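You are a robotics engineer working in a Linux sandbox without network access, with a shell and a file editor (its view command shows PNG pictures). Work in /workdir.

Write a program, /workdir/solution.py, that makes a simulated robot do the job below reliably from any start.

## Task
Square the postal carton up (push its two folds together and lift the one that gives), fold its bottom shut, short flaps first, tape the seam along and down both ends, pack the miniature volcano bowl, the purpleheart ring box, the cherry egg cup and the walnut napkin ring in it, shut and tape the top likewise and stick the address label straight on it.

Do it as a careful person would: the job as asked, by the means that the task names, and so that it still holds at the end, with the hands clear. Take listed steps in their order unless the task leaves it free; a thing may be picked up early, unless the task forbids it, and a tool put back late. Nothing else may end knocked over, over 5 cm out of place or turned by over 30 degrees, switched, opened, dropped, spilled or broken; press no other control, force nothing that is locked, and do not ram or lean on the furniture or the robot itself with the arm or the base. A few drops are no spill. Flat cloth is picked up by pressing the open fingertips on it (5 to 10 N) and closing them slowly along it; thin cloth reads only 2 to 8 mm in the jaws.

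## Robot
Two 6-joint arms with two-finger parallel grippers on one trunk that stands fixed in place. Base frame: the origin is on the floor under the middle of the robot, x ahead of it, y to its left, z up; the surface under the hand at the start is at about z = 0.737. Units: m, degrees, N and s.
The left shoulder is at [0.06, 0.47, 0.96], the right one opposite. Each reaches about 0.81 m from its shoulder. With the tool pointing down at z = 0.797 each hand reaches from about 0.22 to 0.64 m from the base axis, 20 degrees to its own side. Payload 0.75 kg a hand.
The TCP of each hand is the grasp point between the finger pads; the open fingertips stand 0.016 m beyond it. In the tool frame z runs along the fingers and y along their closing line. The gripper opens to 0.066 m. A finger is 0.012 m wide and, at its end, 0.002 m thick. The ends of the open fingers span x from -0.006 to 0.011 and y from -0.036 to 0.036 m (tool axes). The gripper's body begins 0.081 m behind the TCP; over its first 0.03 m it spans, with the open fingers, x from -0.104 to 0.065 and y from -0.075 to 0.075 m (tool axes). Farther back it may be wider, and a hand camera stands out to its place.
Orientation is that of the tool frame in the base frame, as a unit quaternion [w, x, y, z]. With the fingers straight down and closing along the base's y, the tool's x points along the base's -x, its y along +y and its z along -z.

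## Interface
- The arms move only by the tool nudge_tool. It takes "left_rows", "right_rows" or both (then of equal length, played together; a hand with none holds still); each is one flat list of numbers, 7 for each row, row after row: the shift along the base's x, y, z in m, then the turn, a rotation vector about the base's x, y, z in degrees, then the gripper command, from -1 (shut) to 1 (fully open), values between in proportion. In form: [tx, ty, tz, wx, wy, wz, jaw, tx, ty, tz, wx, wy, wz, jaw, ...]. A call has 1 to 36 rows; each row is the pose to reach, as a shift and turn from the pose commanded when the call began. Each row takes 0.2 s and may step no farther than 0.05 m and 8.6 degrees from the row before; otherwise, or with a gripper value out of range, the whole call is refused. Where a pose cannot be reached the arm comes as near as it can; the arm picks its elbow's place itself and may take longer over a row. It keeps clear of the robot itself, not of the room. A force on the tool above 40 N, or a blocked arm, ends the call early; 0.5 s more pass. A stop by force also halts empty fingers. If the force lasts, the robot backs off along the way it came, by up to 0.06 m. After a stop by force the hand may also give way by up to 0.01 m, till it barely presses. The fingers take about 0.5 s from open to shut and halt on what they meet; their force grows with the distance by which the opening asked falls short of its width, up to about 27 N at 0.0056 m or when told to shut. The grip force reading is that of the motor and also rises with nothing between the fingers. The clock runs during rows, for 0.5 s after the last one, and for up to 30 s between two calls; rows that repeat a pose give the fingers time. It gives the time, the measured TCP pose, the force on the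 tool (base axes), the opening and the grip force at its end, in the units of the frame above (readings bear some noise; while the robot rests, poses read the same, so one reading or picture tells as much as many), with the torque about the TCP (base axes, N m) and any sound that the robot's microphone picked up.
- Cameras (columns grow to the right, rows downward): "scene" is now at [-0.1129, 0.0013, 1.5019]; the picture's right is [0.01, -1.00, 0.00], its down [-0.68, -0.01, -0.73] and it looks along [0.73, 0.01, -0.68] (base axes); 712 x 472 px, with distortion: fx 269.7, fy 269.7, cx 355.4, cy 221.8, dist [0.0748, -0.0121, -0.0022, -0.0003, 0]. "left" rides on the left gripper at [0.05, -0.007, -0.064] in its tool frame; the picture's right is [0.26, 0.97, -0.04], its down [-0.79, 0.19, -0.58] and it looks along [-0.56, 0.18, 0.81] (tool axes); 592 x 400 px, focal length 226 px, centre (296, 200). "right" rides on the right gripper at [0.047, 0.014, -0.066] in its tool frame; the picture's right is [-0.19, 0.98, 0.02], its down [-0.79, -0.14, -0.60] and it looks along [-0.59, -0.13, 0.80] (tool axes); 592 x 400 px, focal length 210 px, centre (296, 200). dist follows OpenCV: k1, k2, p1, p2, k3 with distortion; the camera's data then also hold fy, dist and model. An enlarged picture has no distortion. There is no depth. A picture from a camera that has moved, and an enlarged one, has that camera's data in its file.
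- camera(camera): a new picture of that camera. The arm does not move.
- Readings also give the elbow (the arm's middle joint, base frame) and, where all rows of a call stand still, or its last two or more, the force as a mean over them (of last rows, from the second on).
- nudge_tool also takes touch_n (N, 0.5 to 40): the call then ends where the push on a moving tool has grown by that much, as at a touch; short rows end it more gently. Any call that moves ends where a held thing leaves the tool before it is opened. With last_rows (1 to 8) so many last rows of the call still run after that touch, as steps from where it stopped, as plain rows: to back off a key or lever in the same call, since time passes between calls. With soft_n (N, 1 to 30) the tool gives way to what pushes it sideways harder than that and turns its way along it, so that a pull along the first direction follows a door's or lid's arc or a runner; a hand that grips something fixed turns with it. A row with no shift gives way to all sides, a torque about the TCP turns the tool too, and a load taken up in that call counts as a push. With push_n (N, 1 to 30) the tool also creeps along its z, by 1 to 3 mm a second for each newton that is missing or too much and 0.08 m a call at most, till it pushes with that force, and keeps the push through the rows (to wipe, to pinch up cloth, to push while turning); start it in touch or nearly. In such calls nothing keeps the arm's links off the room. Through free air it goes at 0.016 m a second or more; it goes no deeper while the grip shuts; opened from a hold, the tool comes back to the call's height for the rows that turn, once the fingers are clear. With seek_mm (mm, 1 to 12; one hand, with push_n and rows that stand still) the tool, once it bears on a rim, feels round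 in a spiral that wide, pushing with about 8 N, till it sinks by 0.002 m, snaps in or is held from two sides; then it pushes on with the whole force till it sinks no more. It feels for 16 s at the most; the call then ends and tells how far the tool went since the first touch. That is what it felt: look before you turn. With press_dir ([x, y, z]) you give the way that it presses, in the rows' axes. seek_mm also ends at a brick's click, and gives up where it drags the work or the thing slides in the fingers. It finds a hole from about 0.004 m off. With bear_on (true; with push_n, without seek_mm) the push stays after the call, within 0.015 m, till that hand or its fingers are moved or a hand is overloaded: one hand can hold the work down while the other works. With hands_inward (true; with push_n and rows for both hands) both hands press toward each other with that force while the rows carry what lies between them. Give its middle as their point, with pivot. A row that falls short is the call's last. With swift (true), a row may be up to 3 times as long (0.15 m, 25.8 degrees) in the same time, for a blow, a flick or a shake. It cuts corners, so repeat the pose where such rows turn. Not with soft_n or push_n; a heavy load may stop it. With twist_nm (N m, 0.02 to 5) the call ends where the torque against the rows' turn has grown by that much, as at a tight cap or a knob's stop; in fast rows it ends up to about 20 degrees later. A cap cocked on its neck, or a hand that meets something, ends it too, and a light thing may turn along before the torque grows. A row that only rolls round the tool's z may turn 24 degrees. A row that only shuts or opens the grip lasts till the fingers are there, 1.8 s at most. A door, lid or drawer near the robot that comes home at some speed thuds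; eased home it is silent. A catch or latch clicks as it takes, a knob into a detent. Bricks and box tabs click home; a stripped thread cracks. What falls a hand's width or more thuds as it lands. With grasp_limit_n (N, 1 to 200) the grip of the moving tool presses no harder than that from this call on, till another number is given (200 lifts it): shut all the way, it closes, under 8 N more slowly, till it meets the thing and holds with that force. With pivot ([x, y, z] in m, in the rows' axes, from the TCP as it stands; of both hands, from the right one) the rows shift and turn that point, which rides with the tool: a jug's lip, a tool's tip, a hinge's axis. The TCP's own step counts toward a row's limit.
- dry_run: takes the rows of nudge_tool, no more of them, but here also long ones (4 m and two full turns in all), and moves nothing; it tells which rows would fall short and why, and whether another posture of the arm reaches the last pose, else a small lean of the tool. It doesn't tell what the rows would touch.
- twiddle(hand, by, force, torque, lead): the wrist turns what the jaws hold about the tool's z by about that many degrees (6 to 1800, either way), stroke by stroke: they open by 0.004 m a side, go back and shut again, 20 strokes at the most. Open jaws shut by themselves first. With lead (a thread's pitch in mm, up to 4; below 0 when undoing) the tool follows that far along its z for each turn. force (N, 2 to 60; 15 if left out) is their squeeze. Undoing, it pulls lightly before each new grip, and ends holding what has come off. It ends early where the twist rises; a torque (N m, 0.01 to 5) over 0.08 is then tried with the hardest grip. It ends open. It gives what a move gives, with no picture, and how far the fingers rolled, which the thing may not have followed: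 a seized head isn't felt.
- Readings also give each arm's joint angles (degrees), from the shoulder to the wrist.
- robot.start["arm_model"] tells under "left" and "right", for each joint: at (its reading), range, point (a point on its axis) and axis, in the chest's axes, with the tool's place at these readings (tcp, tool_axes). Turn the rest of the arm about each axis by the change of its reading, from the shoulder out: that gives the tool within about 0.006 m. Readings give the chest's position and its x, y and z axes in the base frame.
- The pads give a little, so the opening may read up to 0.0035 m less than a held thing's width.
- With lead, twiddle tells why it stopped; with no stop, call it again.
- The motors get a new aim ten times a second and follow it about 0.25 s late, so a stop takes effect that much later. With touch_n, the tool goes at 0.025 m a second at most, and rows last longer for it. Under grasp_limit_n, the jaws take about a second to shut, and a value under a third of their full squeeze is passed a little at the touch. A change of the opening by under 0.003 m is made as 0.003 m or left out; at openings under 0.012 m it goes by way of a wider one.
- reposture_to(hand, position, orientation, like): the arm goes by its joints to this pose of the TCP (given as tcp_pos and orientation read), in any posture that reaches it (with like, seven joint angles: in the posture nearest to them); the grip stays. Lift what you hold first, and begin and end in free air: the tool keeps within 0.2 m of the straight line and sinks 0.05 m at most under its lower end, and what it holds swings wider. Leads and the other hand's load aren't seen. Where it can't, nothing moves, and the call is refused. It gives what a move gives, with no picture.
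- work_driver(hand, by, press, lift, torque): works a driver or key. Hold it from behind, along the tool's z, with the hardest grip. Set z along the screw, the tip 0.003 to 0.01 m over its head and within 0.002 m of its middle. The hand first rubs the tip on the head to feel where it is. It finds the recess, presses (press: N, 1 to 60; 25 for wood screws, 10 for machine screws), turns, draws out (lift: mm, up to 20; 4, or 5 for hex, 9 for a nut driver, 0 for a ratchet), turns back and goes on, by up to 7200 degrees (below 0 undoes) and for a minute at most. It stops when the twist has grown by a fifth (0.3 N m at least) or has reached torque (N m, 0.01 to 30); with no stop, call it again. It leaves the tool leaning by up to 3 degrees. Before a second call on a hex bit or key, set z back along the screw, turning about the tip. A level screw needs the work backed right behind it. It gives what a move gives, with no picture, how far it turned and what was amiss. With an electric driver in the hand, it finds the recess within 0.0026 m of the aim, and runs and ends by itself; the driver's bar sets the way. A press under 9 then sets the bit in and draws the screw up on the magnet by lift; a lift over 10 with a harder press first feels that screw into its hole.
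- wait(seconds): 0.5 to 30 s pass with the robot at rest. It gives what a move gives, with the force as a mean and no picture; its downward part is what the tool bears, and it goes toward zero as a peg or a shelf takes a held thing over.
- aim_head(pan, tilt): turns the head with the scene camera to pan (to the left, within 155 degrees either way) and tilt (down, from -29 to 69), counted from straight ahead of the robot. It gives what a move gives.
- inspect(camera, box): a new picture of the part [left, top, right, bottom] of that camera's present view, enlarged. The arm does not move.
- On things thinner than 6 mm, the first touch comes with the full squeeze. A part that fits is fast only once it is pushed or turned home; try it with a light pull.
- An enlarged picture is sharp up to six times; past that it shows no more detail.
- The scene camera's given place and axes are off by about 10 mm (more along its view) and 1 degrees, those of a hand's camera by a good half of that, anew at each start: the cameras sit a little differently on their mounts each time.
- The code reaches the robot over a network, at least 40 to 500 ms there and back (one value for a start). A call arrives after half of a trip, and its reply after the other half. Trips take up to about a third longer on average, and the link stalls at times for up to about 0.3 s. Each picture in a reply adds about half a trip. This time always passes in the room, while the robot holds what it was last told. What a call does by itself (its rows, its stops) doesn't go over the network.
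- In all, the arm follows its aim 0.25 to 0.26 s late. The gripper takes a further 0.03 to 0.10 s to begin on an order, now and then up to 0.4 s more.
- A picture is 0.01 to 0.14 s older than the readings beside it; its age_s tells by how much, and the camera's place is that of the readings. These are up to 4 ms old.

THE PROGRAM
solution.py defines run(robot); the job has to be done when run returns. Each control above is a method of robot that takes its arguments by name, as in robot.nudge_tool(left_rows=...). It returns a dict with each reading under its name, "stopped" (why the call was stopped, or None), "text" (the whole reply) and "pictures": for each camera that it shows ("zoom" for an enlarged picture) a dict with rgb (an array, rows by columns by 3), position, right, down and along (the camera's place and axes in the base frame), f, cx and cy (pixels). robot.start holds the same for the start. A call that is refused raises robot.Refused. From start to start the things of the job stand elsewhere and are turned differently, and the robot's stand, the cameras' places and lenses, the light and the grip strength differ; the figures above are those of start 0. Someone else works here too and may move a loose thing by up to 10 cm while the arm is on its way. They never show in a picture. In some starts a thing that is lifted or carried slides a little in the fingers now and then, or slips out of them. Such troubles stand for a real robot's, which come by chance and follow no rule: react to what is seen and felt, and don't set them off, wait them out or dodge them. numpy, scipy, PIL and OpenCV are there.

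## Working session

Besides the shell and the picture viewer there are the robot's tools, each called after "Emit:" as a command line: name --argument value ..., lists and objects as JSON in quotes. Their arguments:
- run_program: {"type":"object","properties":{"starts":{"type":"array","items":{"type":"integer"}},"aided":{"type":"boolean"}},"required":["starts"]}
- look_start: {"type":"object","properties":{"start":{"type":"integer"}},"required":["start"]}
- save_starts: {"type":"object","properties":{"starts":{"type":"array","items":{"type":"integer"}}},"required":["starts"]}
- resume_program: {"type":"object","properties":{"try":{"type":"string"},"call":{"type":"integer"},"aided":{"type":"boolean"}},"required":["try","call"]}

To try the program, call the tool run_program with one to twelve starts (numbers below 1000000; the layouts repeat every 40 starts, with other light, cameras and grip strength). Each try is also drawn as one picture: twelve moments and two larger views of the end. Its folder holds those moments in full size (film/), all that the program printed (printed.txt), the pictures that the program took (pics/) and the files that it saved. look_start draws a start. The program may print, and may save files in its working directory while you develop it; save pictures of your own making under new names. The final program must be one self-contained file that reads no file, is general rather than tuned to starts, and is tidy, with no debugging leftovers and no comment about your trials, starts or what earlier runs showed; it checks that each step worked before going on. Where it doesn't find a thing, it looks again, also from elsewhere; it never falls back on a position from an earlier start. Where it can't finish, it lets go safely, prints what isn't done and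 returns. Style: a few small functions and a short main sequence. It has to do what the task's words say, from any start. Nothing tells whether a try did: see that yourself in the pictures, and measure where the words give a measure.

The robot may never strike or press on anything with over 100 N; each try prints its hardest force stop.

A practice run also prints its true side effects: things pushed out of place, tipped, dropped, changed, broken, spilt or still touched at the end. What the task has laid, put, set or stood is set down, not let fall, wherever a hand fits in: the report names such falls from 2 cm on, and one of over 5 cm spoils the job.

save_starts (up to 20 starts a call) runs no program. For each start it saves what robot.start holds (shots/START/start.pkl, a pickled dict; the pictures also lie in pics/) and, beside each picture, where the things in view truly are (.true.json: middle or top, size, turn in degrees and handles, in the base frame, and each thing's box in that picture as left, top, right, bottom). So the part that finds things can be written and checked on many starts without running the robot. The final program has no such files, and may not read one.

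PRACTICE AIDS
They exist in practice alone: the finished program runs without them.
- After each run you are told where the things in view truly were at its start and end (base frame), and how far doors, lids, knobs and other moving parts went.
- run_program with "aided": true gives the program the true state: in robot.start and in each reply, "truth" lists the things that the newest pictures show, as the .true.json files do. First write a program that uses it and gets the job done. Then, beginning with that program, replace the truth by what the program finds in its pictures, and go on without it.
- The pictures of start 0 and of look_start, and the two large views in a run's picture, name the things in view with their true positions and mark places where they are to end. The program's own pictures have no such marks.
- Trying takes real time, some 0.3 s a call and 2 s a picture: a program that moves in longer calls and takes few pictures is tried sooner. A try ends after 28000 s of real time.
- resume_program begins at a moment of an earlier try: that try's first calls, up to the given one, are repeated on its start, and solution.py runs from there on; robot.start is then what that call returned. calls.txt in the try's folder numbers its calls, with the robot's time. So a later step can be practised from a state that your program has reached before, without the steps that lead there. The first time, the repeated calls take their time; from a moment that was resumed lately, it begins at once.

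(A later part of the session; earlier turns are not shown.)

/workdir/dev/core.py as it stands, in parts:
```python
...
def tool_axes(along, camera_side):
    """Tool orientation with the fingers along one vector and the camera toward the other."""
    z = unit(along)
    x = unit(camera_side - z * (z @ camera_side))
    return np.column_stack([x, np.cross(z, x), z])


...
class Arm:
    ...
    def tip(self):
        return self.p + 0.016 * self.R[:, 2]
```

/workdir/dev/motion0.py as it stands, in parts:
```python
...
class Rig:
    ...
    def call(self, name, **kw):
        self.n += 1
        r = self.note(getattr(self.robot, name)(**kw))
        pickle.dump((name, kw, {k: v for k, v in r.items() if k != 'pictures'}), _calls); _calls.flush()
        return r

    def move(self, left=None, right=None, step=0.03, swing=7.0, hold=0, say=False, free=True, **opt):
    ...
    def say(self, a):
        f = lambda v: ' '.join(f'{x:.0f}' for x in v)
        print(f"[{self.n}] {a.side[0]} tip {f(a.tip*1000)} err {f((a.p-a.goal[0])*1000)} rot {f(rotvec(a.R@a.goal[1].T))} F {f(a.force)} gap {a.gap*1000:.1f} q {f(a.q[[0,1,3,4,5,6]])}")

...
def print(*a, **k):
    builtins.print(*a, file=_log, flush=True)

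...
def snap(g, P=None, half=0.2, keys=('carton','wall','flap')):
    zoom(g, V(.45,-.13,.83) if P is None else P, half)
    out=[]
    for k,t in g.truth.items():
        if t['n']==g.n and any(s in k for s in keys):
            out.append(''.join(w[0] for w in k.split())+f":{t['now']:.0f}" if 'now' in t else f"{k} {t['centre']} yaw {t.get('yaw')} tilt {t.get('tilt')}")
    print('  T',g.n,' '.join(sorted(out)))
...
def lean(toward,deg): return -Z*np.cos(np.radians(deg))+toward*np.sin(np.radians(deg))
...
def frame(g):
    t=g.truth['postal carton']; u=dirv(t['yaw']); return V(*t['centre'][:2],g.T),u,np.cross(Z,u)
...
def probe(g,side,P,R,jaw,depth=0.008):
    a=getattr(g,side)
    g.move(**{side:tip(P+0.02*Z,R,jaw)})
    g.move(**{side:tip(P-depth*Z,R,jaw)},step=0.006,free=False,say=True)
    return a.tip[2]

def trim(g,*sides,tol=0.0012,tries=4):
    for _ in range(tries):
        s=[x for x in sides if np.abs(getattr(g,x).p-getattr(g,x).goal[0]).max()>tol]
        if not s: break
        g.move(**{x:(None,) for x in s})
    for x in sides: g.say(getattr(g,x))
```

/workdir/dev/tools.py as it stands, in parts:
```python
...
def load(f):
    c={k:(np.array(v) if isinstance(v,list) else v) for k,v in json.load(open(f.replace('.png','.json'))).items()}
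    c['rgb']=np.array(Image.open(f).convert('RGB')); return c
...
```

View /workdir/pics/m.png

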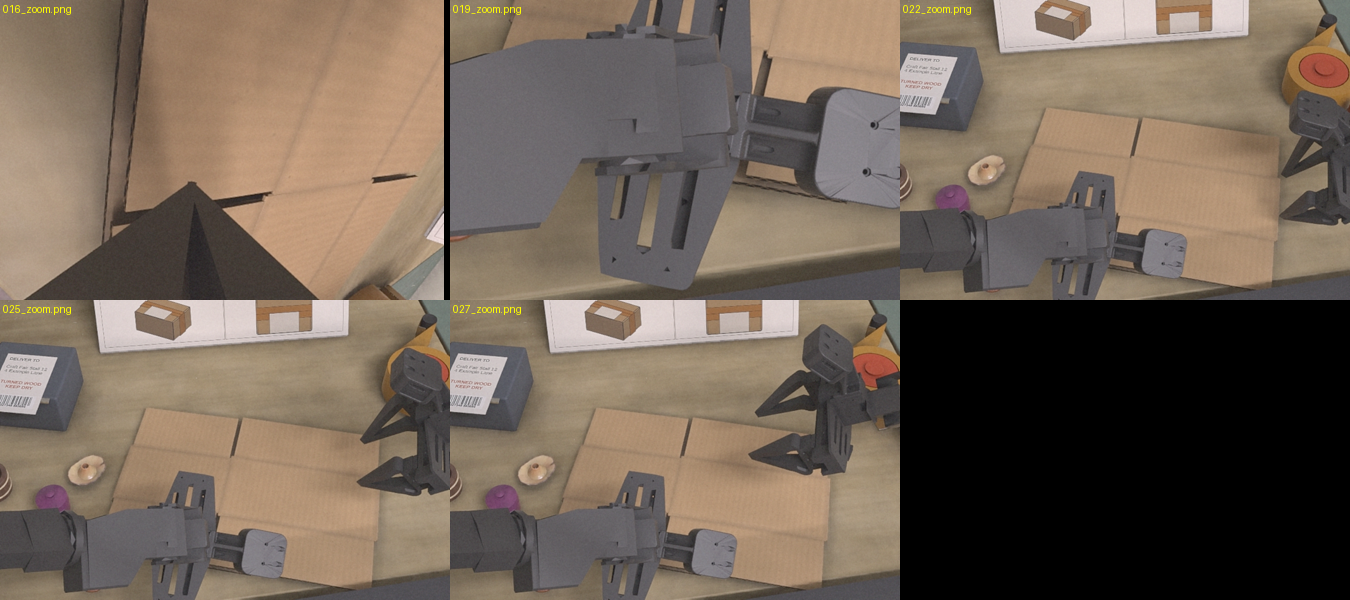

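```bash
cd /workdir; ls dev; cat dev/core.py; cat dev/motion0.py
```

```text
core.py
e1.py
e2.py
e3.py
last.sh
mk.sh
mock.py
mont.py
motion0.py
tools.py
import numpy as np
import cv2
from scipy.spatial.transform import Rotation as Rot

X, Y, Z = np.eye(3)
SIDE = {"left": 1.0, "right": -1.0}


def unit(v):
    v = np.asarray(v, float)
    return v / np.linalg.norm(v)


def turn(axis, degrees):
    return Rot.from_rotvec(unit(axis) * np.radians(degrees)).as_matrix()


def rotvec(R):
    return np.degrees(Rot.from_matrix(R).as_rotvec())


def tool_axes(along, camera_side):
    """Tool orientation with the fingers along one vector and the camera toward the other."""
    z = unit(along)
    x = unit(camera_side - z * (z @ camera_side))
    return np.column_stack([x, np.cross(z, x), z])


DOWN = tool_axes(-Z, -X)
UPPER, FORE, HAND, KINK = 0.306, 0.300, 0.200, 11.3


def joints(side, p, R, near=None):
    """Joint angles that put the TCP at this pose, or None if it is out of reach."""
    w = p - HAND * R[:, 2] - np.array([0.06, 0.47 * SIDE[side], 0.96])
    r, d = np.hypot(w[0], w[1]), np.linalg.norm(w)
    if d > UPPER + FORE - 1e-3:
        return None
    yaw = np.degrees(np.arctan2(w[1], w[0]))
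    bend = np.degrees(np.arccos((d * d - UPPER ** 2 - FORE ** 2) / (2 * UPPER * FORE)))
    lean = np.degrees(np.arctan2(r, w[2]) - np.arccos((d * d + UPPER ** 2 - FORE ** 2) / (2 * UPPER * d)))
    F = turn(Z, yaw) @ turn(Y, lean + bend - 90)
    M = F.T @ R @ np.array([[0, 0, -1], [0, 1, 0], [1, 0, 0.]])
    a, b, c = Rot.from_matrix(M).as_euler("XYX", degrees=True)
    s = -SIDE[side]
    both = [np.array([s * yaw, lean - KINK, 0, bend + KINK, s * a, b, s * c])
            for a, b, c in ((a, b, c), (a % 360 - 180, -b, c % 360 - 180))]
    return both[0] if near is None else min(both, key=lambda q: np.abs(q - near).sum())


def tool_pose(side, q):
    """Pose of the TCP at these joint angles."""
    s = -SIDE[side]
    upper = turn(Z, s * q[0]) @ turn(Y, q[1] + KINK)
    fore = upper @ turn(Y, q[3] - KINK - 90)
    R = fore @ Rot.from_euler("XYX", [s * q[4], q[5], s * q[6]], degrees=True).as_matrix() @ np.array([[0, 0, 1], [0, 1, 0], [-1, 0, 0.]])
    return np.array([0.06, 0.47 * SIDE[side], 0.96]) + UPPER * upper[:, 2] + FORE * fore[:, 0] + HAND * R[:, 2], R


LOW = np.array([-175, -104, -999, 2, -175, -105, -175.])
HIGH = np.array([175, 70, 999, 178, 175, 126, 175.])
SAG = np.array([0, 2.2, 0, 2.0, 4.0, 2.0, 0])
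FRICTION = np.array([0.22, 0.03, 0, 0.38, 0.18, 0.1, 0.3])
LOAD_FRICTION = np.array([0, 1.25, 0, 0.3, 0.5, 0.3, 0])


def margin(q):
    """Degrees left to the nearest joint limit."""
    return -99.0 if q is None else float(min((q - LOW).min(), (HIGH - q).min()))


def blend(R0, R1, t):
    return Rot.from_rotvec(np.radians(rotvec(R1 @ R0.T)) * t).as_matrix() @ R0


class Arm:
    """One arm: its readings, the pose wanted of it, and the pose commanded to get there."""

    def __init__(self, side, reading):
        self.side, self.way = side, np.zeros(7)
        self.read(reading)
        self.jaw = 1.0
        self.sent = self.command(self.p, self.R, self.q)
        self.goal = self.p, self.R

    def read(self, reply):
        s = self.side
        if s + "_tcp_pos" in reply:
            self.p = np.array(reply[s + "_tcp_pos"], float)
            self.R = Rot.from_quat(np.roll(reply[s + "_orientation"], -1)).as_matrix()
            self.force = np.array(reply[s + "_contact_force"], float)
            self.gap = reply[s + "_finger_gap"]
            self.q = np.array(reply[s + "_joint angles"], float)

    def command(self, p, R, near):
        """The pose to command so that the soft joints come to rest at p, R."""
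        q = joints(self.side, p, R, near)
        if q is None:
            return p, R

        def height(angles):
            tcp, axes = tool_pose(self.side, angles)
            return tcp[2] - 0.11 * axes[2, 2]
        here = height(q)
        lever = np.array([np.degrees(height(q + 0.01 * e) - here) / 0.01 if s else 0 for e, s in zip(np.eye(7), SAG)])
        return tool_pose(self.side, q + SAG * lever + (FRICTION + LOAD_FRICTION * np.abs(lever)) * self.way)

    def settle(self, share):
        """In free air the reading tells what the present command amounts to."""
        p, R = self.command(self.p, self.R, self.q)
        self.sent = self.sent[0] + share * (p - self.sent[0]), blend(self.sent[1], R, share)

    def commands(self, poses):
        last, out = joints(self.side, *self.goal, self.q), []
        last = self.q if last is None else last
        for p, R, jaw in poses:
            q = joints(self.side, p, R, last)
            if q is not None:
                self.way, last = np.clip(self.way + (q - last) / 0.15, -1, 1), q
            out.append((*self.command(p, R, last), jaw))
        return out

    @property
    def tip(self):
        return self.p + 0.016 * self.R[:, 2]
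import json, pickle
_calls = open('calls.pkl', 'wb')
np.set_printoptions(precision=4, suppress=True, linewidth=200)

class Rig:
    def __init__(self, robot):
        self.robot = robot
        self.left, self.right = Arm("left", robot.start), Arm("right", robot.start)
        self.truth = {}
        self.n = 0
        self.note(robot.start)

    def note(self, r):
        self.left.read(r); self.right.read(r)
        tr = r.get("truth")
        if tr:
            for t in (tr['things'] if isinstance(tr, dict) else tr):
                t['n'] = self.n
                self.truth[t['name'].replace('postal carton ', '').replace('red tape', 'tape')] = t
        return r

    def call(self, name, **kw):
        self.n += 1
        r = self.note(getattr(self.robot, name)(**kw))
        pickle.dump((name, kw, {k: v for k, v in r.items() if k != 'pictures'}), _calls); _calls.flush()
        return r

    def move(self, left=None, right=None, step=0.03, swing=7.0, hold=0, say=False, free=True, **opt):
        plan = {a: w if isinstance(w, list) else [w] for a, w in ((self.left, left), (self.right, right)) if w is not None}
        last = {a: (*a.goal, a.jaw) for a in plan}
        poses = {a: [] for a in plan}
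        for i in range(max(len(w) for w in plan.values())):
            goal = {a: tuple(l if v is None else v for v, l in zip(tuple(w[min(i, len(w) - 1)]) + (None,) * 2, last[a])) for a, w in plan.items()}
            k = max(1, int(np.ceil(max(max(np.linalg.norm(goal[a][0] - last[a][0]) / step, np.linalg.norm(rotvec(goal[a][1] @ last[a][1].T)) / swing) for a in plan))))
            for a in plan:
                poses[a] += [(last[a][0] + (goal[a][0] - last[a][0]) * j / k, blend(last[a][1], goal[a][1], j / k), goal[a][2]) for j in range(1, k + 1)]
            last = goal
        for a in plan: poses[a] += [poses[a][-1]] * hold
        for a in plan:
            q = a.q; worst = 99
            for p, R, _ in poses[a]:
                q2 = joints(a.side, p, R, q); worst = min(worst, margin(q2)); q = q if q2 is None else q2
            if worst < 1: print('  !! limit', a.side, worst, np.round(q))
        cmds = {a: a.commands(poses[a]) for a in plan}
        total = len(next(iter(poses.values())))
        i = 0
        while i < total:
            m = min(36, total - i)
            for a in plan:
                for j in range(m):
                    if np.linalg.norm(rotvec(cmds[a][i + j][1] @ a.sent[1].T)) > 120: m = j; break
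            rows = {a.side + "_rows": [float(v) for p, R, j in cmds[a][i:i + m] for v in (*(p - a.sent[0]), *rotvec(R @ a.sent[1].T), j)] for a in plan}
            r = self.call("nudge_tool", **rows, **opt)
            extra = [l[:170] for l in r['text'].split('\n') if not l.startswith(('left_', 'right_', 'left joints', 'right joints', 'chest', 'head', 'clock', 'stops so far'))]
            if extra: print('  !', self.n, extra)
            for a in plan:
                a.jaw = poses[a][i + m - 1][2]
                if r["stopped"]:
                    a.goal = a.sent = a.p, a.R
                else:
                    a.goal, a.sent = poses[a][i + m - 1][:2], cmds[a][i + m - 1][:2]
            if r["stopped"]:
                break
            i += m
        if free and not r["stopped"]:
            for a in plan: a.settle(0.5)
        if say:
            for a in plan: self.say(a)
        return r

    def say(self, a):
        f = lambda v: ' '.join(f'{x:.0f}' for x in v)
        print(f"[{self.n}] {a.side[0]} tip {f(a.tip*1000)} err {f((a.p-a.goal[0])*1000)} rot {f(rotvec(a.R@a.goal[1].T))} F {f(a.force)} gap {a.gap*1000:.1f} q {f(a.q[[0,1,3,4,5,6]])}")

    def show(self, *keys):
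        for k, t in self.truth.items():
            if t['n'] == self.n and any(s in k for s in keys):
                print('  T', self.n, k, {a: b for a, b in t.items() if a in ('centre', 'yaw', 'tilt', 'now', 'pivot', 'axis', 'size','top','handles')})

def V(*a): return np.array(a, float)
import builtins
_log = open('log.txt', 'w')
def print(*a, **k):
    builtins.print(*a, file=_log, flush=True)

def project(cam, P):
    d = np.asarray(P, float) - cam['position']
    x, y, z = d @ cam['right'], d @ cam['down'], d @ cam['along']
    x, y = x / z, y / z
    if 'dist' in cam:
        k1, k2, p1, p2, k3 = cam['dist']; r2 = x * x + y * y; s = 1 + k1 * r2 + k2 * r2 * r2 + k3 * r2 ** 3
        x, y = x * s + 2 * p1 * x * y + p2 * (r2 + 2 * x * x), y * s + p1 * (r2 + 2 * y * y) + 2 * p2 * x * y
    return np.stack([cam['cx'] + cam['f'] * x, cam['cy'] + cam.get('fy', cam['f']) * y], -1)

def zoom(g, P, half):
    if not hasattr(g, 'cam'): g.cam = g.call('camera', camera='scene')['pictures']['scene']
    c = project(g.cam, P); h = half * g.cam['f'] / ((P - g.cam['position']) @ g.cam['along'])
    return g.call('inspect', camera='scene', box=[int(c[0] - 1.5 * h), int(c[1] - h), int(c[0] + 1.5 * h), int(c[1] + h)])['pictures']['zoom']
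def snap(g, P=None, half=0.2, keys=('carton','wall','flap')):
    zoom(g, V(.45,-.13,.83) if P is None else P, half)
    out=[]
    for k,t in g.truth.items():
        if t['n']==g.n and any(s in k for s in keys):
            out.append(''.join(w[0] for w in k.split())+f":{t['now']:.0f}" if 'now' in t else f"{k} {t['centre']} yaw {t.get('yaw')} tilt {t.get('tilt')}")
    print('  T',g.n,' '.join(sorted(out)))
def dirv(deg): return V(np.cos(np.radians(deg)),np.sin(np.radians(deg)),0)
def lean(toward,deg): return -Z*np.cos(np.radians(deg))+toward*np.sin(np.radians(deg))
def tip(P,R,jaw=None): return (P-0.016*R[:,2],R,jaw)
def frame(g):
    t=g.truth['postal carton']; u=dirv(t['yaw']); return V(*t['centre'][:2],g.T),u,np.cross(Z,u)
def flat_axes(toward,deg,cam):
    side=np.cross(Z,toward); return tool_axes(lean(toward,deg), side*np.sign(side@cam))
def probe(g,side,P,R,jaw,depth=0.008):
    a=getattr(g,side)
    g.move(**{side:tip(P+0.02*Z,R,jaw)})
    g.move(**{side:tip(P-depth*Z,R,jaw)},step=0.006,free=False,say=True)
    return a.tip[2]

def trim(g,*sides,tol=0.0012,tries=4):
    for _ in range(tries):
        s=[x for x in sides if np.abs(getattr(g,x).p-getattr(g,x).goal[0]).max()>tol]
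        if not s: break
        g.move(**{x:(None,) for x in s})
    for x in sides: g.say(getattr(g,x))
```

```bash
cd /workdir/dev; cat mk.sh last.sh mont.py tools.py mock.py; cat e2.py; ls ../runs
```

```text
#!/bin/bash
cd /workdir/dev; cat "$@" > ../solution.py; python3 -m py_compile ../solution.py
#!/bin/bash
# usage: last.sh [cols] [width]
cd /workdir; d=$(ls -d runs/* | sort -V | tail -1); echo $d; cat $d/log.txt; tail -5 $d/printed.txt
dev/mont.py ${1:-3} ${2:-480} $(ls $d/pics/*.png | grep -v -e '/000_' -e _scene | sort -V)
#!/usr/bin/env python3
import sys, glob, os
from PIL import Image, ImageDraw
# usage: mont.py cols width files...
cols, w = int(sys.argv[1]), int(sys.argv[2]); fs = sys.argv[3:]
h = w*2//3
rows = (len(fs)+cols-1)//cols
W = Image.new('RGB', (w*cols, h*rows))
for i, f in enumerate(fs):
    im = Image.open(f).convert('RGB'); im.thumbnail((w,h)) if im.width>=w else None
    if im.width<w and im.height<h:
        s=min(w/im.width,h/im.height); im=im.resize((int(im.width*s),int(im.height*s)))
    im = im.point(lambda v: int(255*(v/255)**0.75))
    ImageDraw.Draw(im).text((3,3), os.path.basename(f), fill=(255,255,0))
    W.paste(im, (w*(i%cols), h*(i//cols)))
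W.save('/workdir/pics/m.png')
import sys, json, glob, numpy as np, cv2
sys.path.insert(0,'/workdir/dev')
from PIL import Image
X,Y,Z=np.eye(3)
def project(cam, P):
    d = np.asarray(P, float) - cam['position']
    x, y, z = d @ cam['right'], d @ cam['down'], d @ cam['along']
    x, y = x / z, y / z
    if 'dist' in cam:
        k1, k2, p1, p2, k3 = cam['dist']; r2 = x * x + y * y; s = 1 + k1 * r2 + k2 * r2 * r2 + k3 * r2 ** 3
        x, y = x * s + 2 * p1 * x * y + p2 * (r2 + 2 * x * x), y * s + p1 * (r2 + 2 * y * y) + 2 * p2 * x * y
    return np.stack([cam['cx'] + cam['f'] * x, cam['cy'] + cam.get('fy', cam['f']) * y], -1)
def load(f):
    c={k:(np.array(v) if isinstance(v,list) else v) for k,v in json.load(open(f.replace('.png','.json'))).items()}
    c['rgb']=np.array(Image.open(f).convert('RGB')); return c
def rect(cam,o,a,b,ra,rb,res,grid=0.02,gamma=0.7):
    A,B=np.meshgrid(np.arange(ra[0],ra[1],res),np.arange(rb[0],rb[1],res))
    uv=project(cam,o+A[...,None]*a+B[...,None]*b).astype(np.float32)
    im=cv2.remap(cam['rgb'],uv[...,0],uv[...,1],cv2.INTER_LINEAR)
    im=(255*(im/255.)**gamma).astype(np.uint8)
    if grid:
        ov=im.copy()
        for k in range(int(np.ceil(ra[0]/grid)),int(ra[1]/grid)+1):
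            x=int(round((k*grid-ra[0])/res)); cv2.line(ov,(x,0),(x,im.shape[0]),(0,255,255),1); cv2.putText(im,str(round(k*grid*1000)),(x+1,10),0,0.35,(255,255,0))
        for k in range(int(np.ceil(rb[0]/grid)),int(rb[1]/grid)+1):
            y=int(round((k*grid-rb[0])/res)); cv2.line(ov,(0,y),(im.shape[1],y),(0,255,255),1); cv2.putText(im,str(round(k*grid*1000)),(0,y-1),0,0.35,(255,255,0))
        im=cv2.addWeighted(im,0.75,ov,0.25,0)
    return im
def save(im,f='/workdir/pics/m.png'): Image.fromarray(im).save(f)
import sys,os,pickle,json,glob,numpy as np
os.chdir('/tmp'); S={}; exec(open('/workdir/solution.py').read(),S)
s=sys.argv[1]
class Refused(Exception): pass
class Mock:
    Refused=Refused
    def __init__(m):
        if len(sys.argv)>2:
            f=open(f'/workdir/runs/{s}/calls.pkl','rb'); tr={}
            for i in range(int(sys.argv[2])):
                r=pickle.load(f)[2]
                t=r.get('truth') or []
                for x in (t['things'] if isinstance(t,dict) else t): tr[x['name']]=x
            m.start=dict(r,pictures=pickle.load(open('/workdir/shots/0/start.pkl','rb'))['pictures'],truth=list(tr.values()))
        else:
            m.start=pickle.load(open(f'/workdir/shots/{s}/start.pkl','rb'))
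            m.start['truth']=[t for f in glob.glob(f'/workdir/shots/{s}/pics/*.true.json') for t in json.load(open(f))['things']]
            if os.path.exists(f'/workdir/runs/007_start{s}/data.pkl'): m.start['truth']+=list(pickle.load(open(f'/workdir/runs/007_start{s}/data.pkl','rb'))['truth'].values())
        m.r=dict(m.start,text='',stopped=None); m.r['pictures']=dict(m.r['pictures'],zoom=m.r['pictures']['scene'])
    def nudge_tool(m,**k):
        g=sys._getframe(1).f_locals['self']; L=sys._getframe(2).f_locals
        for a,P in L['poses'].items():
            p,R,j=P[L['i']+L['m']-1]; q=a.q
            for x in P[L['i']:L['i']+L['m']]:
                q2=S['joints'](a.side,x[0],x[1],q); q=q if q2 is None else q2
            m.r.update({a.side+'_tcp_pos':p,a.side+'_orientation':np.roll(S['Rot'].from_matrix(R).as_quat(),1),a.side+'_joint angles':q})
        return dict(m.r)
    def __getattr__(m,n): return lambda **k: dict(m.r)
S['run'](Mock()); os.system("grep -A1 '!!' log.txt | cut -c1-150 | head -20; echo mock done")
def run(robot):
    g = Rig(robot); g.T=T=g.truth['postal carton']['foot_top_z'][0]
    g.call('aim_head', pan=-10, tilt=52)
    c,u,v=frame(g)
    RL=flat_axes(v,27,Y); RR=tool_axes(lean(-u,30),u)
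    b=c+0.105*u
    P=c+0.05*u+0.07*Z
    e=c+0.02*u-0.1255*v
    g.move(left=tip(e-0.015*v+.1*Z,RL,-1),right=tip(b+0.162*u+.1*Z,RR,1))
    zl=probe(g,'left',e-0.015*v,RL,-1,0.005)-T; zr=probe(g,'right',b+0.162*u,RR,1,0.002)-T
    g.move(left=tip(e-0.015*v+(zl+.006)*Z,RL),right=tip(b+0.162*u+(zr+.003)*Z,RR),say=True); trim(g,'left','right')
    g.move(left=tip(e+0.009*v+(zl+.006)*Z,RL),say=True,step=0.004)
    g.call('inspect',camera='left',box=[150,80,450,280])
    g.move(left=tip(e+0.009*v+(zl-.008)*Z,RL),say=True,step=0.004,free=False)
    snap(g,e,0.08)
    g.move(right=tip(b+0.148*u+(zr+.003)*Z,RR),say=True,free=False,step=0.005)
    last=0
    for th in (15,45,80):
        W=[]
        for x in np.linspace(last,th,6)[1:]:
            r=np.interp(x,[0,15,45,90],[.148,.146,.14,.13]); k=np.radians(x)
            W.append(tip(b+r*(np.cos(k)*u+np.sin(k)*Z)+(zr+0.003)*Z+0.006*u*np.sin(k),tool_axes(lean(-u,np.interp(x,[0,45,90],[30,45,60])),u)))
        g.move(right=W,say=True,free=False,step=0.008); g.say(g.left); last=th
        snap(g,P)
002_start1
003_start0
004_start0
005_start0
006_start0
007_start1
007_start11
007_start13
007_start15
007_start18
007_start2
007_start3
007_start4
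007_start5
007_start6
007_start7
007_start8
008_start4
008_start5
009_start18
010_start18
011_start8
012_start8
013_start18
```

View /workdir/start0/pics/000_scene.png

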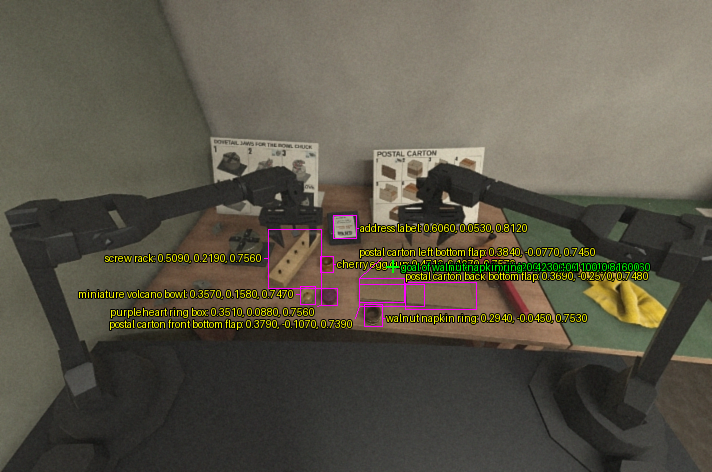

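```bash
cd /workdir; python3 - <<'E'
import pickle
d=pickle.load(open('runs/007_start18/data.pkl','rb'))
for k,t in d['truth'].items():
    if any(s in k for s in ('carton','wall','flap','gun','label','goal','tape')): print(k,{a:b for a,b in t.items() if a not in('name','box','n')})
E
ls runs/010_start18 runs/010_start18/pics runs/009_start18/pics; cat runs/009_start18/log.txt | cut -c1-170 | head -40
```

```text
postal carton {'centre': [0.412, -0.072, 0.746], 'size': [0.21, 0.101, 0.004], 'yaw': -111.0, 'tilt': 0, 'foot_top_z': [0.744, 0.747]}
address label {'centre': [0.581, 0.16, 0.819], 'size': [0.076, 0.114, 0.0], 'yaw': -106.0, 'tilt': 0, 'foot_top_z': [0.818, 0.82]}
back bottom flap {'centre': [0.276, -0.181, 0.755], 'handles': [[0.236, -0.202, 0.755]], 'moves': 'turns', 'axis': [-0.35, -0.93, 0.0], 'pivot': [0.311, -0.195, 0.755], 'now': 0.0, 'shut_open': [90.0, 0.0]}
back wall {'centre': [0.359, -0.213, 0.755], 'moves': 'turns', 'axis': [-0.93, 0.35, 0.0], 'pivot': [0.321, -0.311, 0.753], 'now': 178.0, 'shut_open': [90.0, 0.0]}
front bottom flap {'centre': [0.329, -0.041, 0.746], 'handles': [[0.313, 0.001, 0.746]], 'moves': 'turns', 'axis': [0.35, 0.93, 0.0], 'pivot': [0.364, -0.054, 0.746], 'now': 0.0, 'shut_open': [90.0, 0.0]}
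left bottom flap {'centre': [0.343, -0.014, 0.752], 'handles': [[0.307, -0.026, 0.753]], 'moves': 'turns', 'axis': [-0.35, -0.93, 0.03], 'pivot': [0.379, -0.028, 0.752], 'now': 0.0, 'shut_open': [90.0, 0.0]}
left wall {'centre': [0.423, -0.044, 0.752], 'moves': 'turns', 'axis': [-0.93, 0.35, 0.0], 'pivot': [0.396, -0.114, 0.753], 'now': 2.0, 'shut_open': [90.0, 0.0]}
back top flap {'centre': [0.442, -0.244, 0.755], 'handles': [[0.47, -0.255, 0.755]], 'moves': 'turns', 'axis': [0.35, 0.93, 0.0], 'pivot': [0.406, -0.231, 0.755], 'now': 0.0, 'shut_open': [90.0, 0.0]}
front top flap {'centre': [0.495, -0.104, 0.746], 'handles': [[0.523, -0.115, 0.746]], 'moves': 'turns', 'axis': [-0.35, -0.93, 0.0], 'pivot': [0.459, -0.09, 0.746], 'now': 0.0, 'shut_open': [90.0, 0.0]}
right bottom flap {'centre': [0.269, -0.211, 0.748], 'handles': [[0.249, -0.178, 0.747]], 'moves': 'turns', 'axis': [0.35, 0.93, -0.03], 'pivot': [0.304, -0.224, 0.748], 'now': -0.0, 'shut_open': [90.0, 0.0]}
left top flap {'centre': [0.502, -0.074, 0.752], 'handles': [[0.53, -0.085, 0.752]], 'moves': 'turns', 'axis': [0.35, 0.93, -0.03], 'pivot': [0.466, -0.061, 0.752], 'now': 0.0, 'shut_open': [90.0, 0.0]}
label feeder {'centre': [0.606, 0.153, 0.781], 'size': [0.12, 0.118, 0.075], 'yaw': -106.0, 'tilt': 0, 'foot_top_z': [0.744, 0.819]}
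tape gun {'centre': [0.492, -0.449, 0.773], 'size': [0.307, 0.125, 0.058], 'yaw': 5.0, 'tilt': 0, 'foot_top_z': [0.744, 0.802], 'handles': [[0.401, -0.475, 0.773]]}
runs/009_start18/pics:
000_left.json
000_left.png
000_right.json
000_right.png
000_scene.json
000_scene.png
011_scene.json
011_scene.png
012_zoom.json
012_zoom.png
014_zoom.json
014_zoom.png
016_zoom.json
016_zoom.png
019_zoom.json
019_zoom.png
021_zoom.json
021_zoom.png
024_zoom.json
024_zoom.png
026_zoom.json
026_zoom.png
030_zoom.json
030_zoom.png

runs/010_start18:
calls.txt
film
film.png
log.txt
pics
printed.txt
solution.py

runs/010_start18/pics:
000_left.json
000_left.png
000_right.json
000_right.png
000_scene.json
000_scene.png
011_scene.json
011_scene.png
012_zoom.json
012_zoom.png
014_zoom.json
014_zoom.png
016_zoom.json
016_zoom.png
019_zoom.json
019_zoom.png
022_zoom.json
022_zoom.png
030_zoom.json
030_zoom.png
032_zoom.json
032_zoom.png
036_zoom.json
036_zoom.png
038_zoom.json
038_zoom.png
[2] l tip 455 40 863 err -0 0 -1 rot -0 0 0 F -6 4 0 gap 66.0 q 36 45 63 37 67 -88
[2] r tip 315 -324 864 err -0 0 -0 rot -0 -0 -0 F -0 1 3 gap 66.0 q 16 -9 142 35 36 -80
[3] l tip 454 42 770 err -1 2 -4 rot 0 0 -0 F -2 2 2 gap 66.0 q 36 54 65 40 59 -96
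[3] r tip 315 -324 773 err -1 0 -1 rot 0 -0 0 F 1 1 2 gap 66.0 q 15 10 146 70 21 -120
[4] l tip 457 40 761 err 2 0 2 rot 0 -0 0 F -2 2 2 gap 66.0 q 36 55 65 41 58 -96
[4] r tip 314 -326 759 err -1 -2 0 rot 0 0 0 F -0 0 3 gap 66.0 q 15 14 147 78 20 -128
[5] l tip 455 40 753 err 0 -0 1 rot -0 0 0 F -3 3 3 gap 65.9 q 36 55 65 41 57 -98
[5] r tip 314 -324 751 err -1 -0 -1 rot -0 0 -0 F -3 -1 4 gap 66.0 q 16 16 146 83 20 -133
[6] l tip 456 39 753 err 1 -1 6 rot -0 -0 -0 F -7 7 8 gap 66.0 q 36 56 64 42 58 -98
[6] r tip 316 -324 747 err 1 1 0 rot -0 0 -0 F -3 -2 2 gap 66.0 q 16 17 146 85 20 -135
[7] l tip 457 39 753 err 2 -1 11 rot -1 0 -0 F -10 11 14 gap 66.0 q 35 56 64 42 58 -98
[7] r tip 317 -323 747 err 2 1 4 rot -0 -1 1 F -14 -14 32 gap 66.0 q 16 17 146 87 20 -138
[8] l tip 456 39 754 err 1 -1 3 rot -1 -0 -0 F 6 -5 -1 gap 66.0 q 36 56 65 42 57 -98
[8] r tip 314 -324 748 err -1 0 -2 rot -1 1 -0 F 1 1 -3 gap 66.0 q 16 16 146 83 20 -133
  T 10 bbf:0 btf:0 bw:178 fbf:0 ftf:0 lbf:0 ltf:0 lw:2 postal carton [0.412, -0.072, 0.746] yaw -111.0 tilt 0 rbf:-0
[11] l tip 458 34 754 err 7 6 4 rot -0 -1 0 F -4 7 5 gap 66.0 q 36 56 64 41 57 -97
[11] r tip 321 -310 747 err -1 -3 -3 rot -1 0 -0 F -5 -5 2 gap 66.0 q 19 17 144 83 18 -130
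  T 12 bbf:0 btf:0 bw:178 fbf:0 ftf:0 lbf:0 ltf:0 lw:2 postal carton [0.414, -0.067, 0.746] yaw -110.0 tilt 0 rbf:-0
[13] r tip 325 -306 781 err 0 -6 -5 rot -1 0 -0 F 2 -4 -3 gap 66.0 q 15 11 147 86 25 -136
[13] l tip 459 35 754 err 9 7 4 rot -0 -1 0 F -5 10 5 gap 66.0 q 36 56 63 41 57 -97
  T 14 bbf:0 btf:0 bw:178 fbf:0 ftf:0 lbf:0 ltf:0 lw:2 postal carton [0.415, -0.066, 0.757] yaw -110.0 tilt 6 rbf:-0
[15] r tip 339 -276 839 err 0 -12 -6 rot -2 0 -1 F -8 -17 3 gap 66.0 q 12 6 148 97 38 -144
[15] l tip 475 50 754 err 24 22 4 rot 0 -1 2 F -2 13 10 gap 66.0 q 34 56 63 40 57 -97
  T 16 bw:178 fbf:0 ftf:0 lbf:0 ltf:0 lw:2 postal carton [0.43, -0.048, 0.775] yaw -111.0 tilt 16 rbf:-0 rtf:-0 rw:2
  ! 17 ['stopped in row 9 (right hand): the force on the tool passed its limit at 43 N (the readings are from after the stop); the commanded pose is now the measured one'
[17] r tip 365 -251 866 err 0 0 0 rot 0 0 0 F 0 -1 -0 gap 66.0 q 15 5 144 101 39 -142
[17] l tip 488 65 755 err 37 37 5 rot 0 -2 3 F 2 0 2 gap 65.8 q 32 56 63 39 58 -98
  T 18 bw:178 fbf:0 ftf:0 lbf:0 ltf:0 lw:2 postal carton [0.448, -0.031, 0.783] yaw -109.0 tilt 21 rbf:-0 rtf:-0 rw:2
[19] r tip 391 -133 877 err 2 0 5 rot 0 -1 -1 F -4 -4 2 gap 66.0 q 32 16 130 121 37 -147
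[19] l tip 494 69 757 err 42 41 7 rot 0 -2 3 F 2 1 2 gap 66.0 q 31 56 63 40 57 -98
  T 20 bbf:0 btf:0 bw:178 lbf:0 ltf:0 lw:2 postal carton [0.457, -0.015, 0.806] yaw -109.0 tilt 35 rbf:-0 rtf:-0 rw:2
[21] r tip 326 -300 879 err 2 1 4 rot 0 -0 -0 F 4 1 -3 gap 66.0 q -1 2 153 95 55 -152
  T 22 bbf:0 bw:178 fbf:0 ftf:0 lbf:0 ltf:0 lw:2 postal carton [0.451, -0.038, 0.746] yaw -108.0 tilt 0 rbf:-0
  T 24 bbf:0 bw:178 fbf:0 ftf:0 lbf:0 ltf:0 lw:2 postal carton [0.451, -0.038, 0.746] yaw -108.0 tilt 0 rbf:-0
```

```bash
cd /workdir/dev; cat ../runs/010_start18/log.txt | cut -c1-150 | head -32; cat > e2.py <<'E'
def run(robot):
    g = Rig(robot); g.T=T=g.truth['postal carton']['foot_top_z'][0]
    g.call('aim_head', pan=-10, tilt=52)
    c,u,v=frame(g)
    RL=tool_axes(lean(v,18),-v); RR=tool_axes(lean(-u,30),u)
    b=c+0.105*u
    P=c+0.05*u+0.07*Z
    e=c-0.01*u-0.1255*v
    g.move(left=tip(e-0.02*v+.1*Z,RL,0),right=tip(b+0.165*u+.1*Z,RR,1))
    zl=probe(g,'left',e-0.02*v,RL,0,0.002)-T; zr=probe(g,'right',b+0.165*u,RR,1,0.000)-T
    g.move(left=tip(e-0.02*v+(zl+.007)*Z,RL),right=tip(b+0.165*u+(zr+.003)*Z,RR),say=True); trim(g,'left','right')
    g.call('inspect',camera='left',box=[150,80,450,280])
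    g.move(left=tip(e+0.003*v+(zl+.007)*Z,RL),say=True,step=0.004,free=False)
    g.call('inspect',camera='left',box=[150,80,450,280])
    g.move(left=tip(e+0.003*v+(zl-.006)*Z,RL),say=True,step=0.004,free=False)
    g.call('inspect',camera='left',box=[150,80,450,280])
    snap(g,e,0.08)
    g.move(right=tip(b+0.148*u+(zr+.003)*Z,RR),say=True,free=False,step=0.005)
    last=0
    for th in (15,45,80):
        W=[]
        for x in np.linspace(last,th,6)[1:]:
            r=np.interp(x,[0,15,45,90],[.148,.146,.14,.13]); k=np.radians(x)
            W.append(tip(b+r*(np.cos(k)*u+np.sin(k)*Z)+(zr+0.003)*Z+0.006*u*np.sin(k),tool_axes(lean(-u,np.interp(x,[0,45,90],[30,45,60])),u)))
        g.move(right=W,say=True,free=False,step=0.008); g.say(g.left); last=th
        snap(g,P)
E
./mk.sh core.py motion0.py e2.py; python3 mock.py 18
```

```text
[4] l tip 426 48 747 err 0 0 6 rot -0 0 -0 F -1 4 10 gap 0.0 q 41 51 71 26 54 5
[6] r tip 286 -315 743 err -1 -2 1 rot -0 0 0 F -12 -10 20 gap 0.0 q 22 15 150 92 16 -47
[7] l tip 425 49 747 err -1 1 -2 rot 0 0 0 F 3 -3 -3 gap 0.0 q 41 51 71 26 54 6
[7] r tip 286 -315 744 err -1 -2 -2 rot -0 0 -1 F 1 -1 -3 gap 0.0 q 22 15 150 90 16 -44
[8] l tip 429 37 752 err 11 10 3 rot 0 -1 1 F -6 12 7 gap 0.0 q 42 52 68 24 54 9
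[8] r tip 291 -303 743 err -5 -13 -3 rot -1 1 -1 F -14 -18 20 gap 0.0 q 25 16 148 84 14 -35
  T 10 bbf:0 btf:0 bw:178 fbf:0 ftf:0 lbf:0 ltf:0 lw:2 postal carton [0.415, -0.075, 0.747] yaw -112.0 tilt 1 rbf:-0
  ! 11 ['stopped in row 3 (right hand): the force on the tool passed its limit at 44 N (the readings are from after the stop); the commanded pose is n
[11] l tip 435 41 750 err 0 0 0 rot 0 0 0 F 5 -4 -1 gap 0.0 q 42 52 67 24 54 9
[11] r tip 293 -300 745 err 0 0 0 rot 0 0 0 F -0 1 1 gap 0.0 q 25 16 147 83 14 -33
  T 12 bbf:0 btf:0 bw:178 fbf:0 ftf:0 lbf:0 ltf:0 lw:2 postal carton [0.42, -0.072, 0.746] yaw -112.0 tilt 0 rbf:-0
[13] l tip 448 42 758 err 35 28 10 rot 0 -2 3 F -0 19 1 gap 0.0 q 41 52 65 23 55 10
[13] r tip 298 -294 745 err -3 -18 -6 rot -2 1 -2 F -10 -17 3 gap 0.0 q 27 16 145 76 14 -24
  T 14 bbf:0 btf:0 bw:178 fbf:0 ftf:0 lbf:0 ltf:0 lw:2 postal carton [0.431, -0.07, 0.751] yaw -114.0 tilt 2 rbf:-0
[15] l tip 450 43 758 err 37 30 9 rot 0 -2 3 F -0 18 1 gap 0.0 q 41 52 65 23 55 10
[15] r tip 299 -292 750 err -2 -16 -8 rot -2 1 -2 F -2 -14 -1 gap 0.0 q 27 15 145 73 14 -20
  T 16 bbf:0 btf:0 bw:178 fbf:0 ftf:0 lbf:0 ltf:0 lw:2 postal carton [0.433, -0.069, 0.753] yaw -114.0 tilt 1 rbf:-0
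  T 19 bbf:0 btf:0 bw:178 fbf:0 ftf:0 lbf:0 ltf:0 lw:2 postal carton [0.414, -0.075, 0.746] yaw -111.0 tilt 0 rbf:0
[22] l tip 282 -17 744 err 2 1 3 rot 0 -0 0 F -2 5 9 gap 65.0 q 70 45 82 -18 44 61
[23] l tip 280 -16 748 err 0 2 -5 rot 1 0 0 F 2 -7 -4 gap 65.8 q 70 44 82 -17 45 60
[24] l tip 303 -29 754 err 0 -2 4 rot -1 -0 0 F -3 6 2 gap 65.8 q 69 46 77 -16 46 58
[26] l tip 307 -36 753 err 4 -9 16 rot -2 -1 -0 F -5 8 15 gap 65.3 q 69 47 75 -17 46 58
  T 27 bbf:0 btf:0 bw:178 fbf:-0 ftf:0 lbf:1 ltf:0 lw:2 postal carton [0.417, -0.082, 0.746] yaw -111.0 tilt 0
[28] r tip 330 -324 746 err 2 -7 0 rot -0 -0 -1 F -4 -8 3 gap 0.0 q 17 17 143 72 17 -30
[29] r tip 332 -321 781 err 3 -8 -2 rot -1 -0 -1 F 2 -5 -4 gap 0.0 q 14 10 144 70 23 -30
[29] l tip 307 -36 753 err 4 -9 17 rot -2 -1 -0 F -5 9 16 gap 65.1 q 69 47 75 -17 46 58
  T 30 bbf:0 btf:0 bw:178 fbf:-0 ftf:0 lbf:1 ltf:0 lw:2 postal carton [0.416, -0.077, 0.783] yaw -109.0 tilt 17
[31] r tip 344 -275 846 err 2 1 1 rot -0 -1 0 F -0 -1 -3 gap 0.0 q 16 2 143 77 32 -31
[31] l tip 310 -31 744 err 7 -4 8 rot -1 -1 0 F -1 2 12 gap 66.0 q 68 48 75 -17 46 58
  T 32 bbf:0 btf:1 bw:178 fbf:0 ftf:-0 lbf:-0 ltf:0 lw:2 postal carton [0.444, -0.046, 0.746] yaw -109.0 tilt 0 rbf:0
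mock done
```

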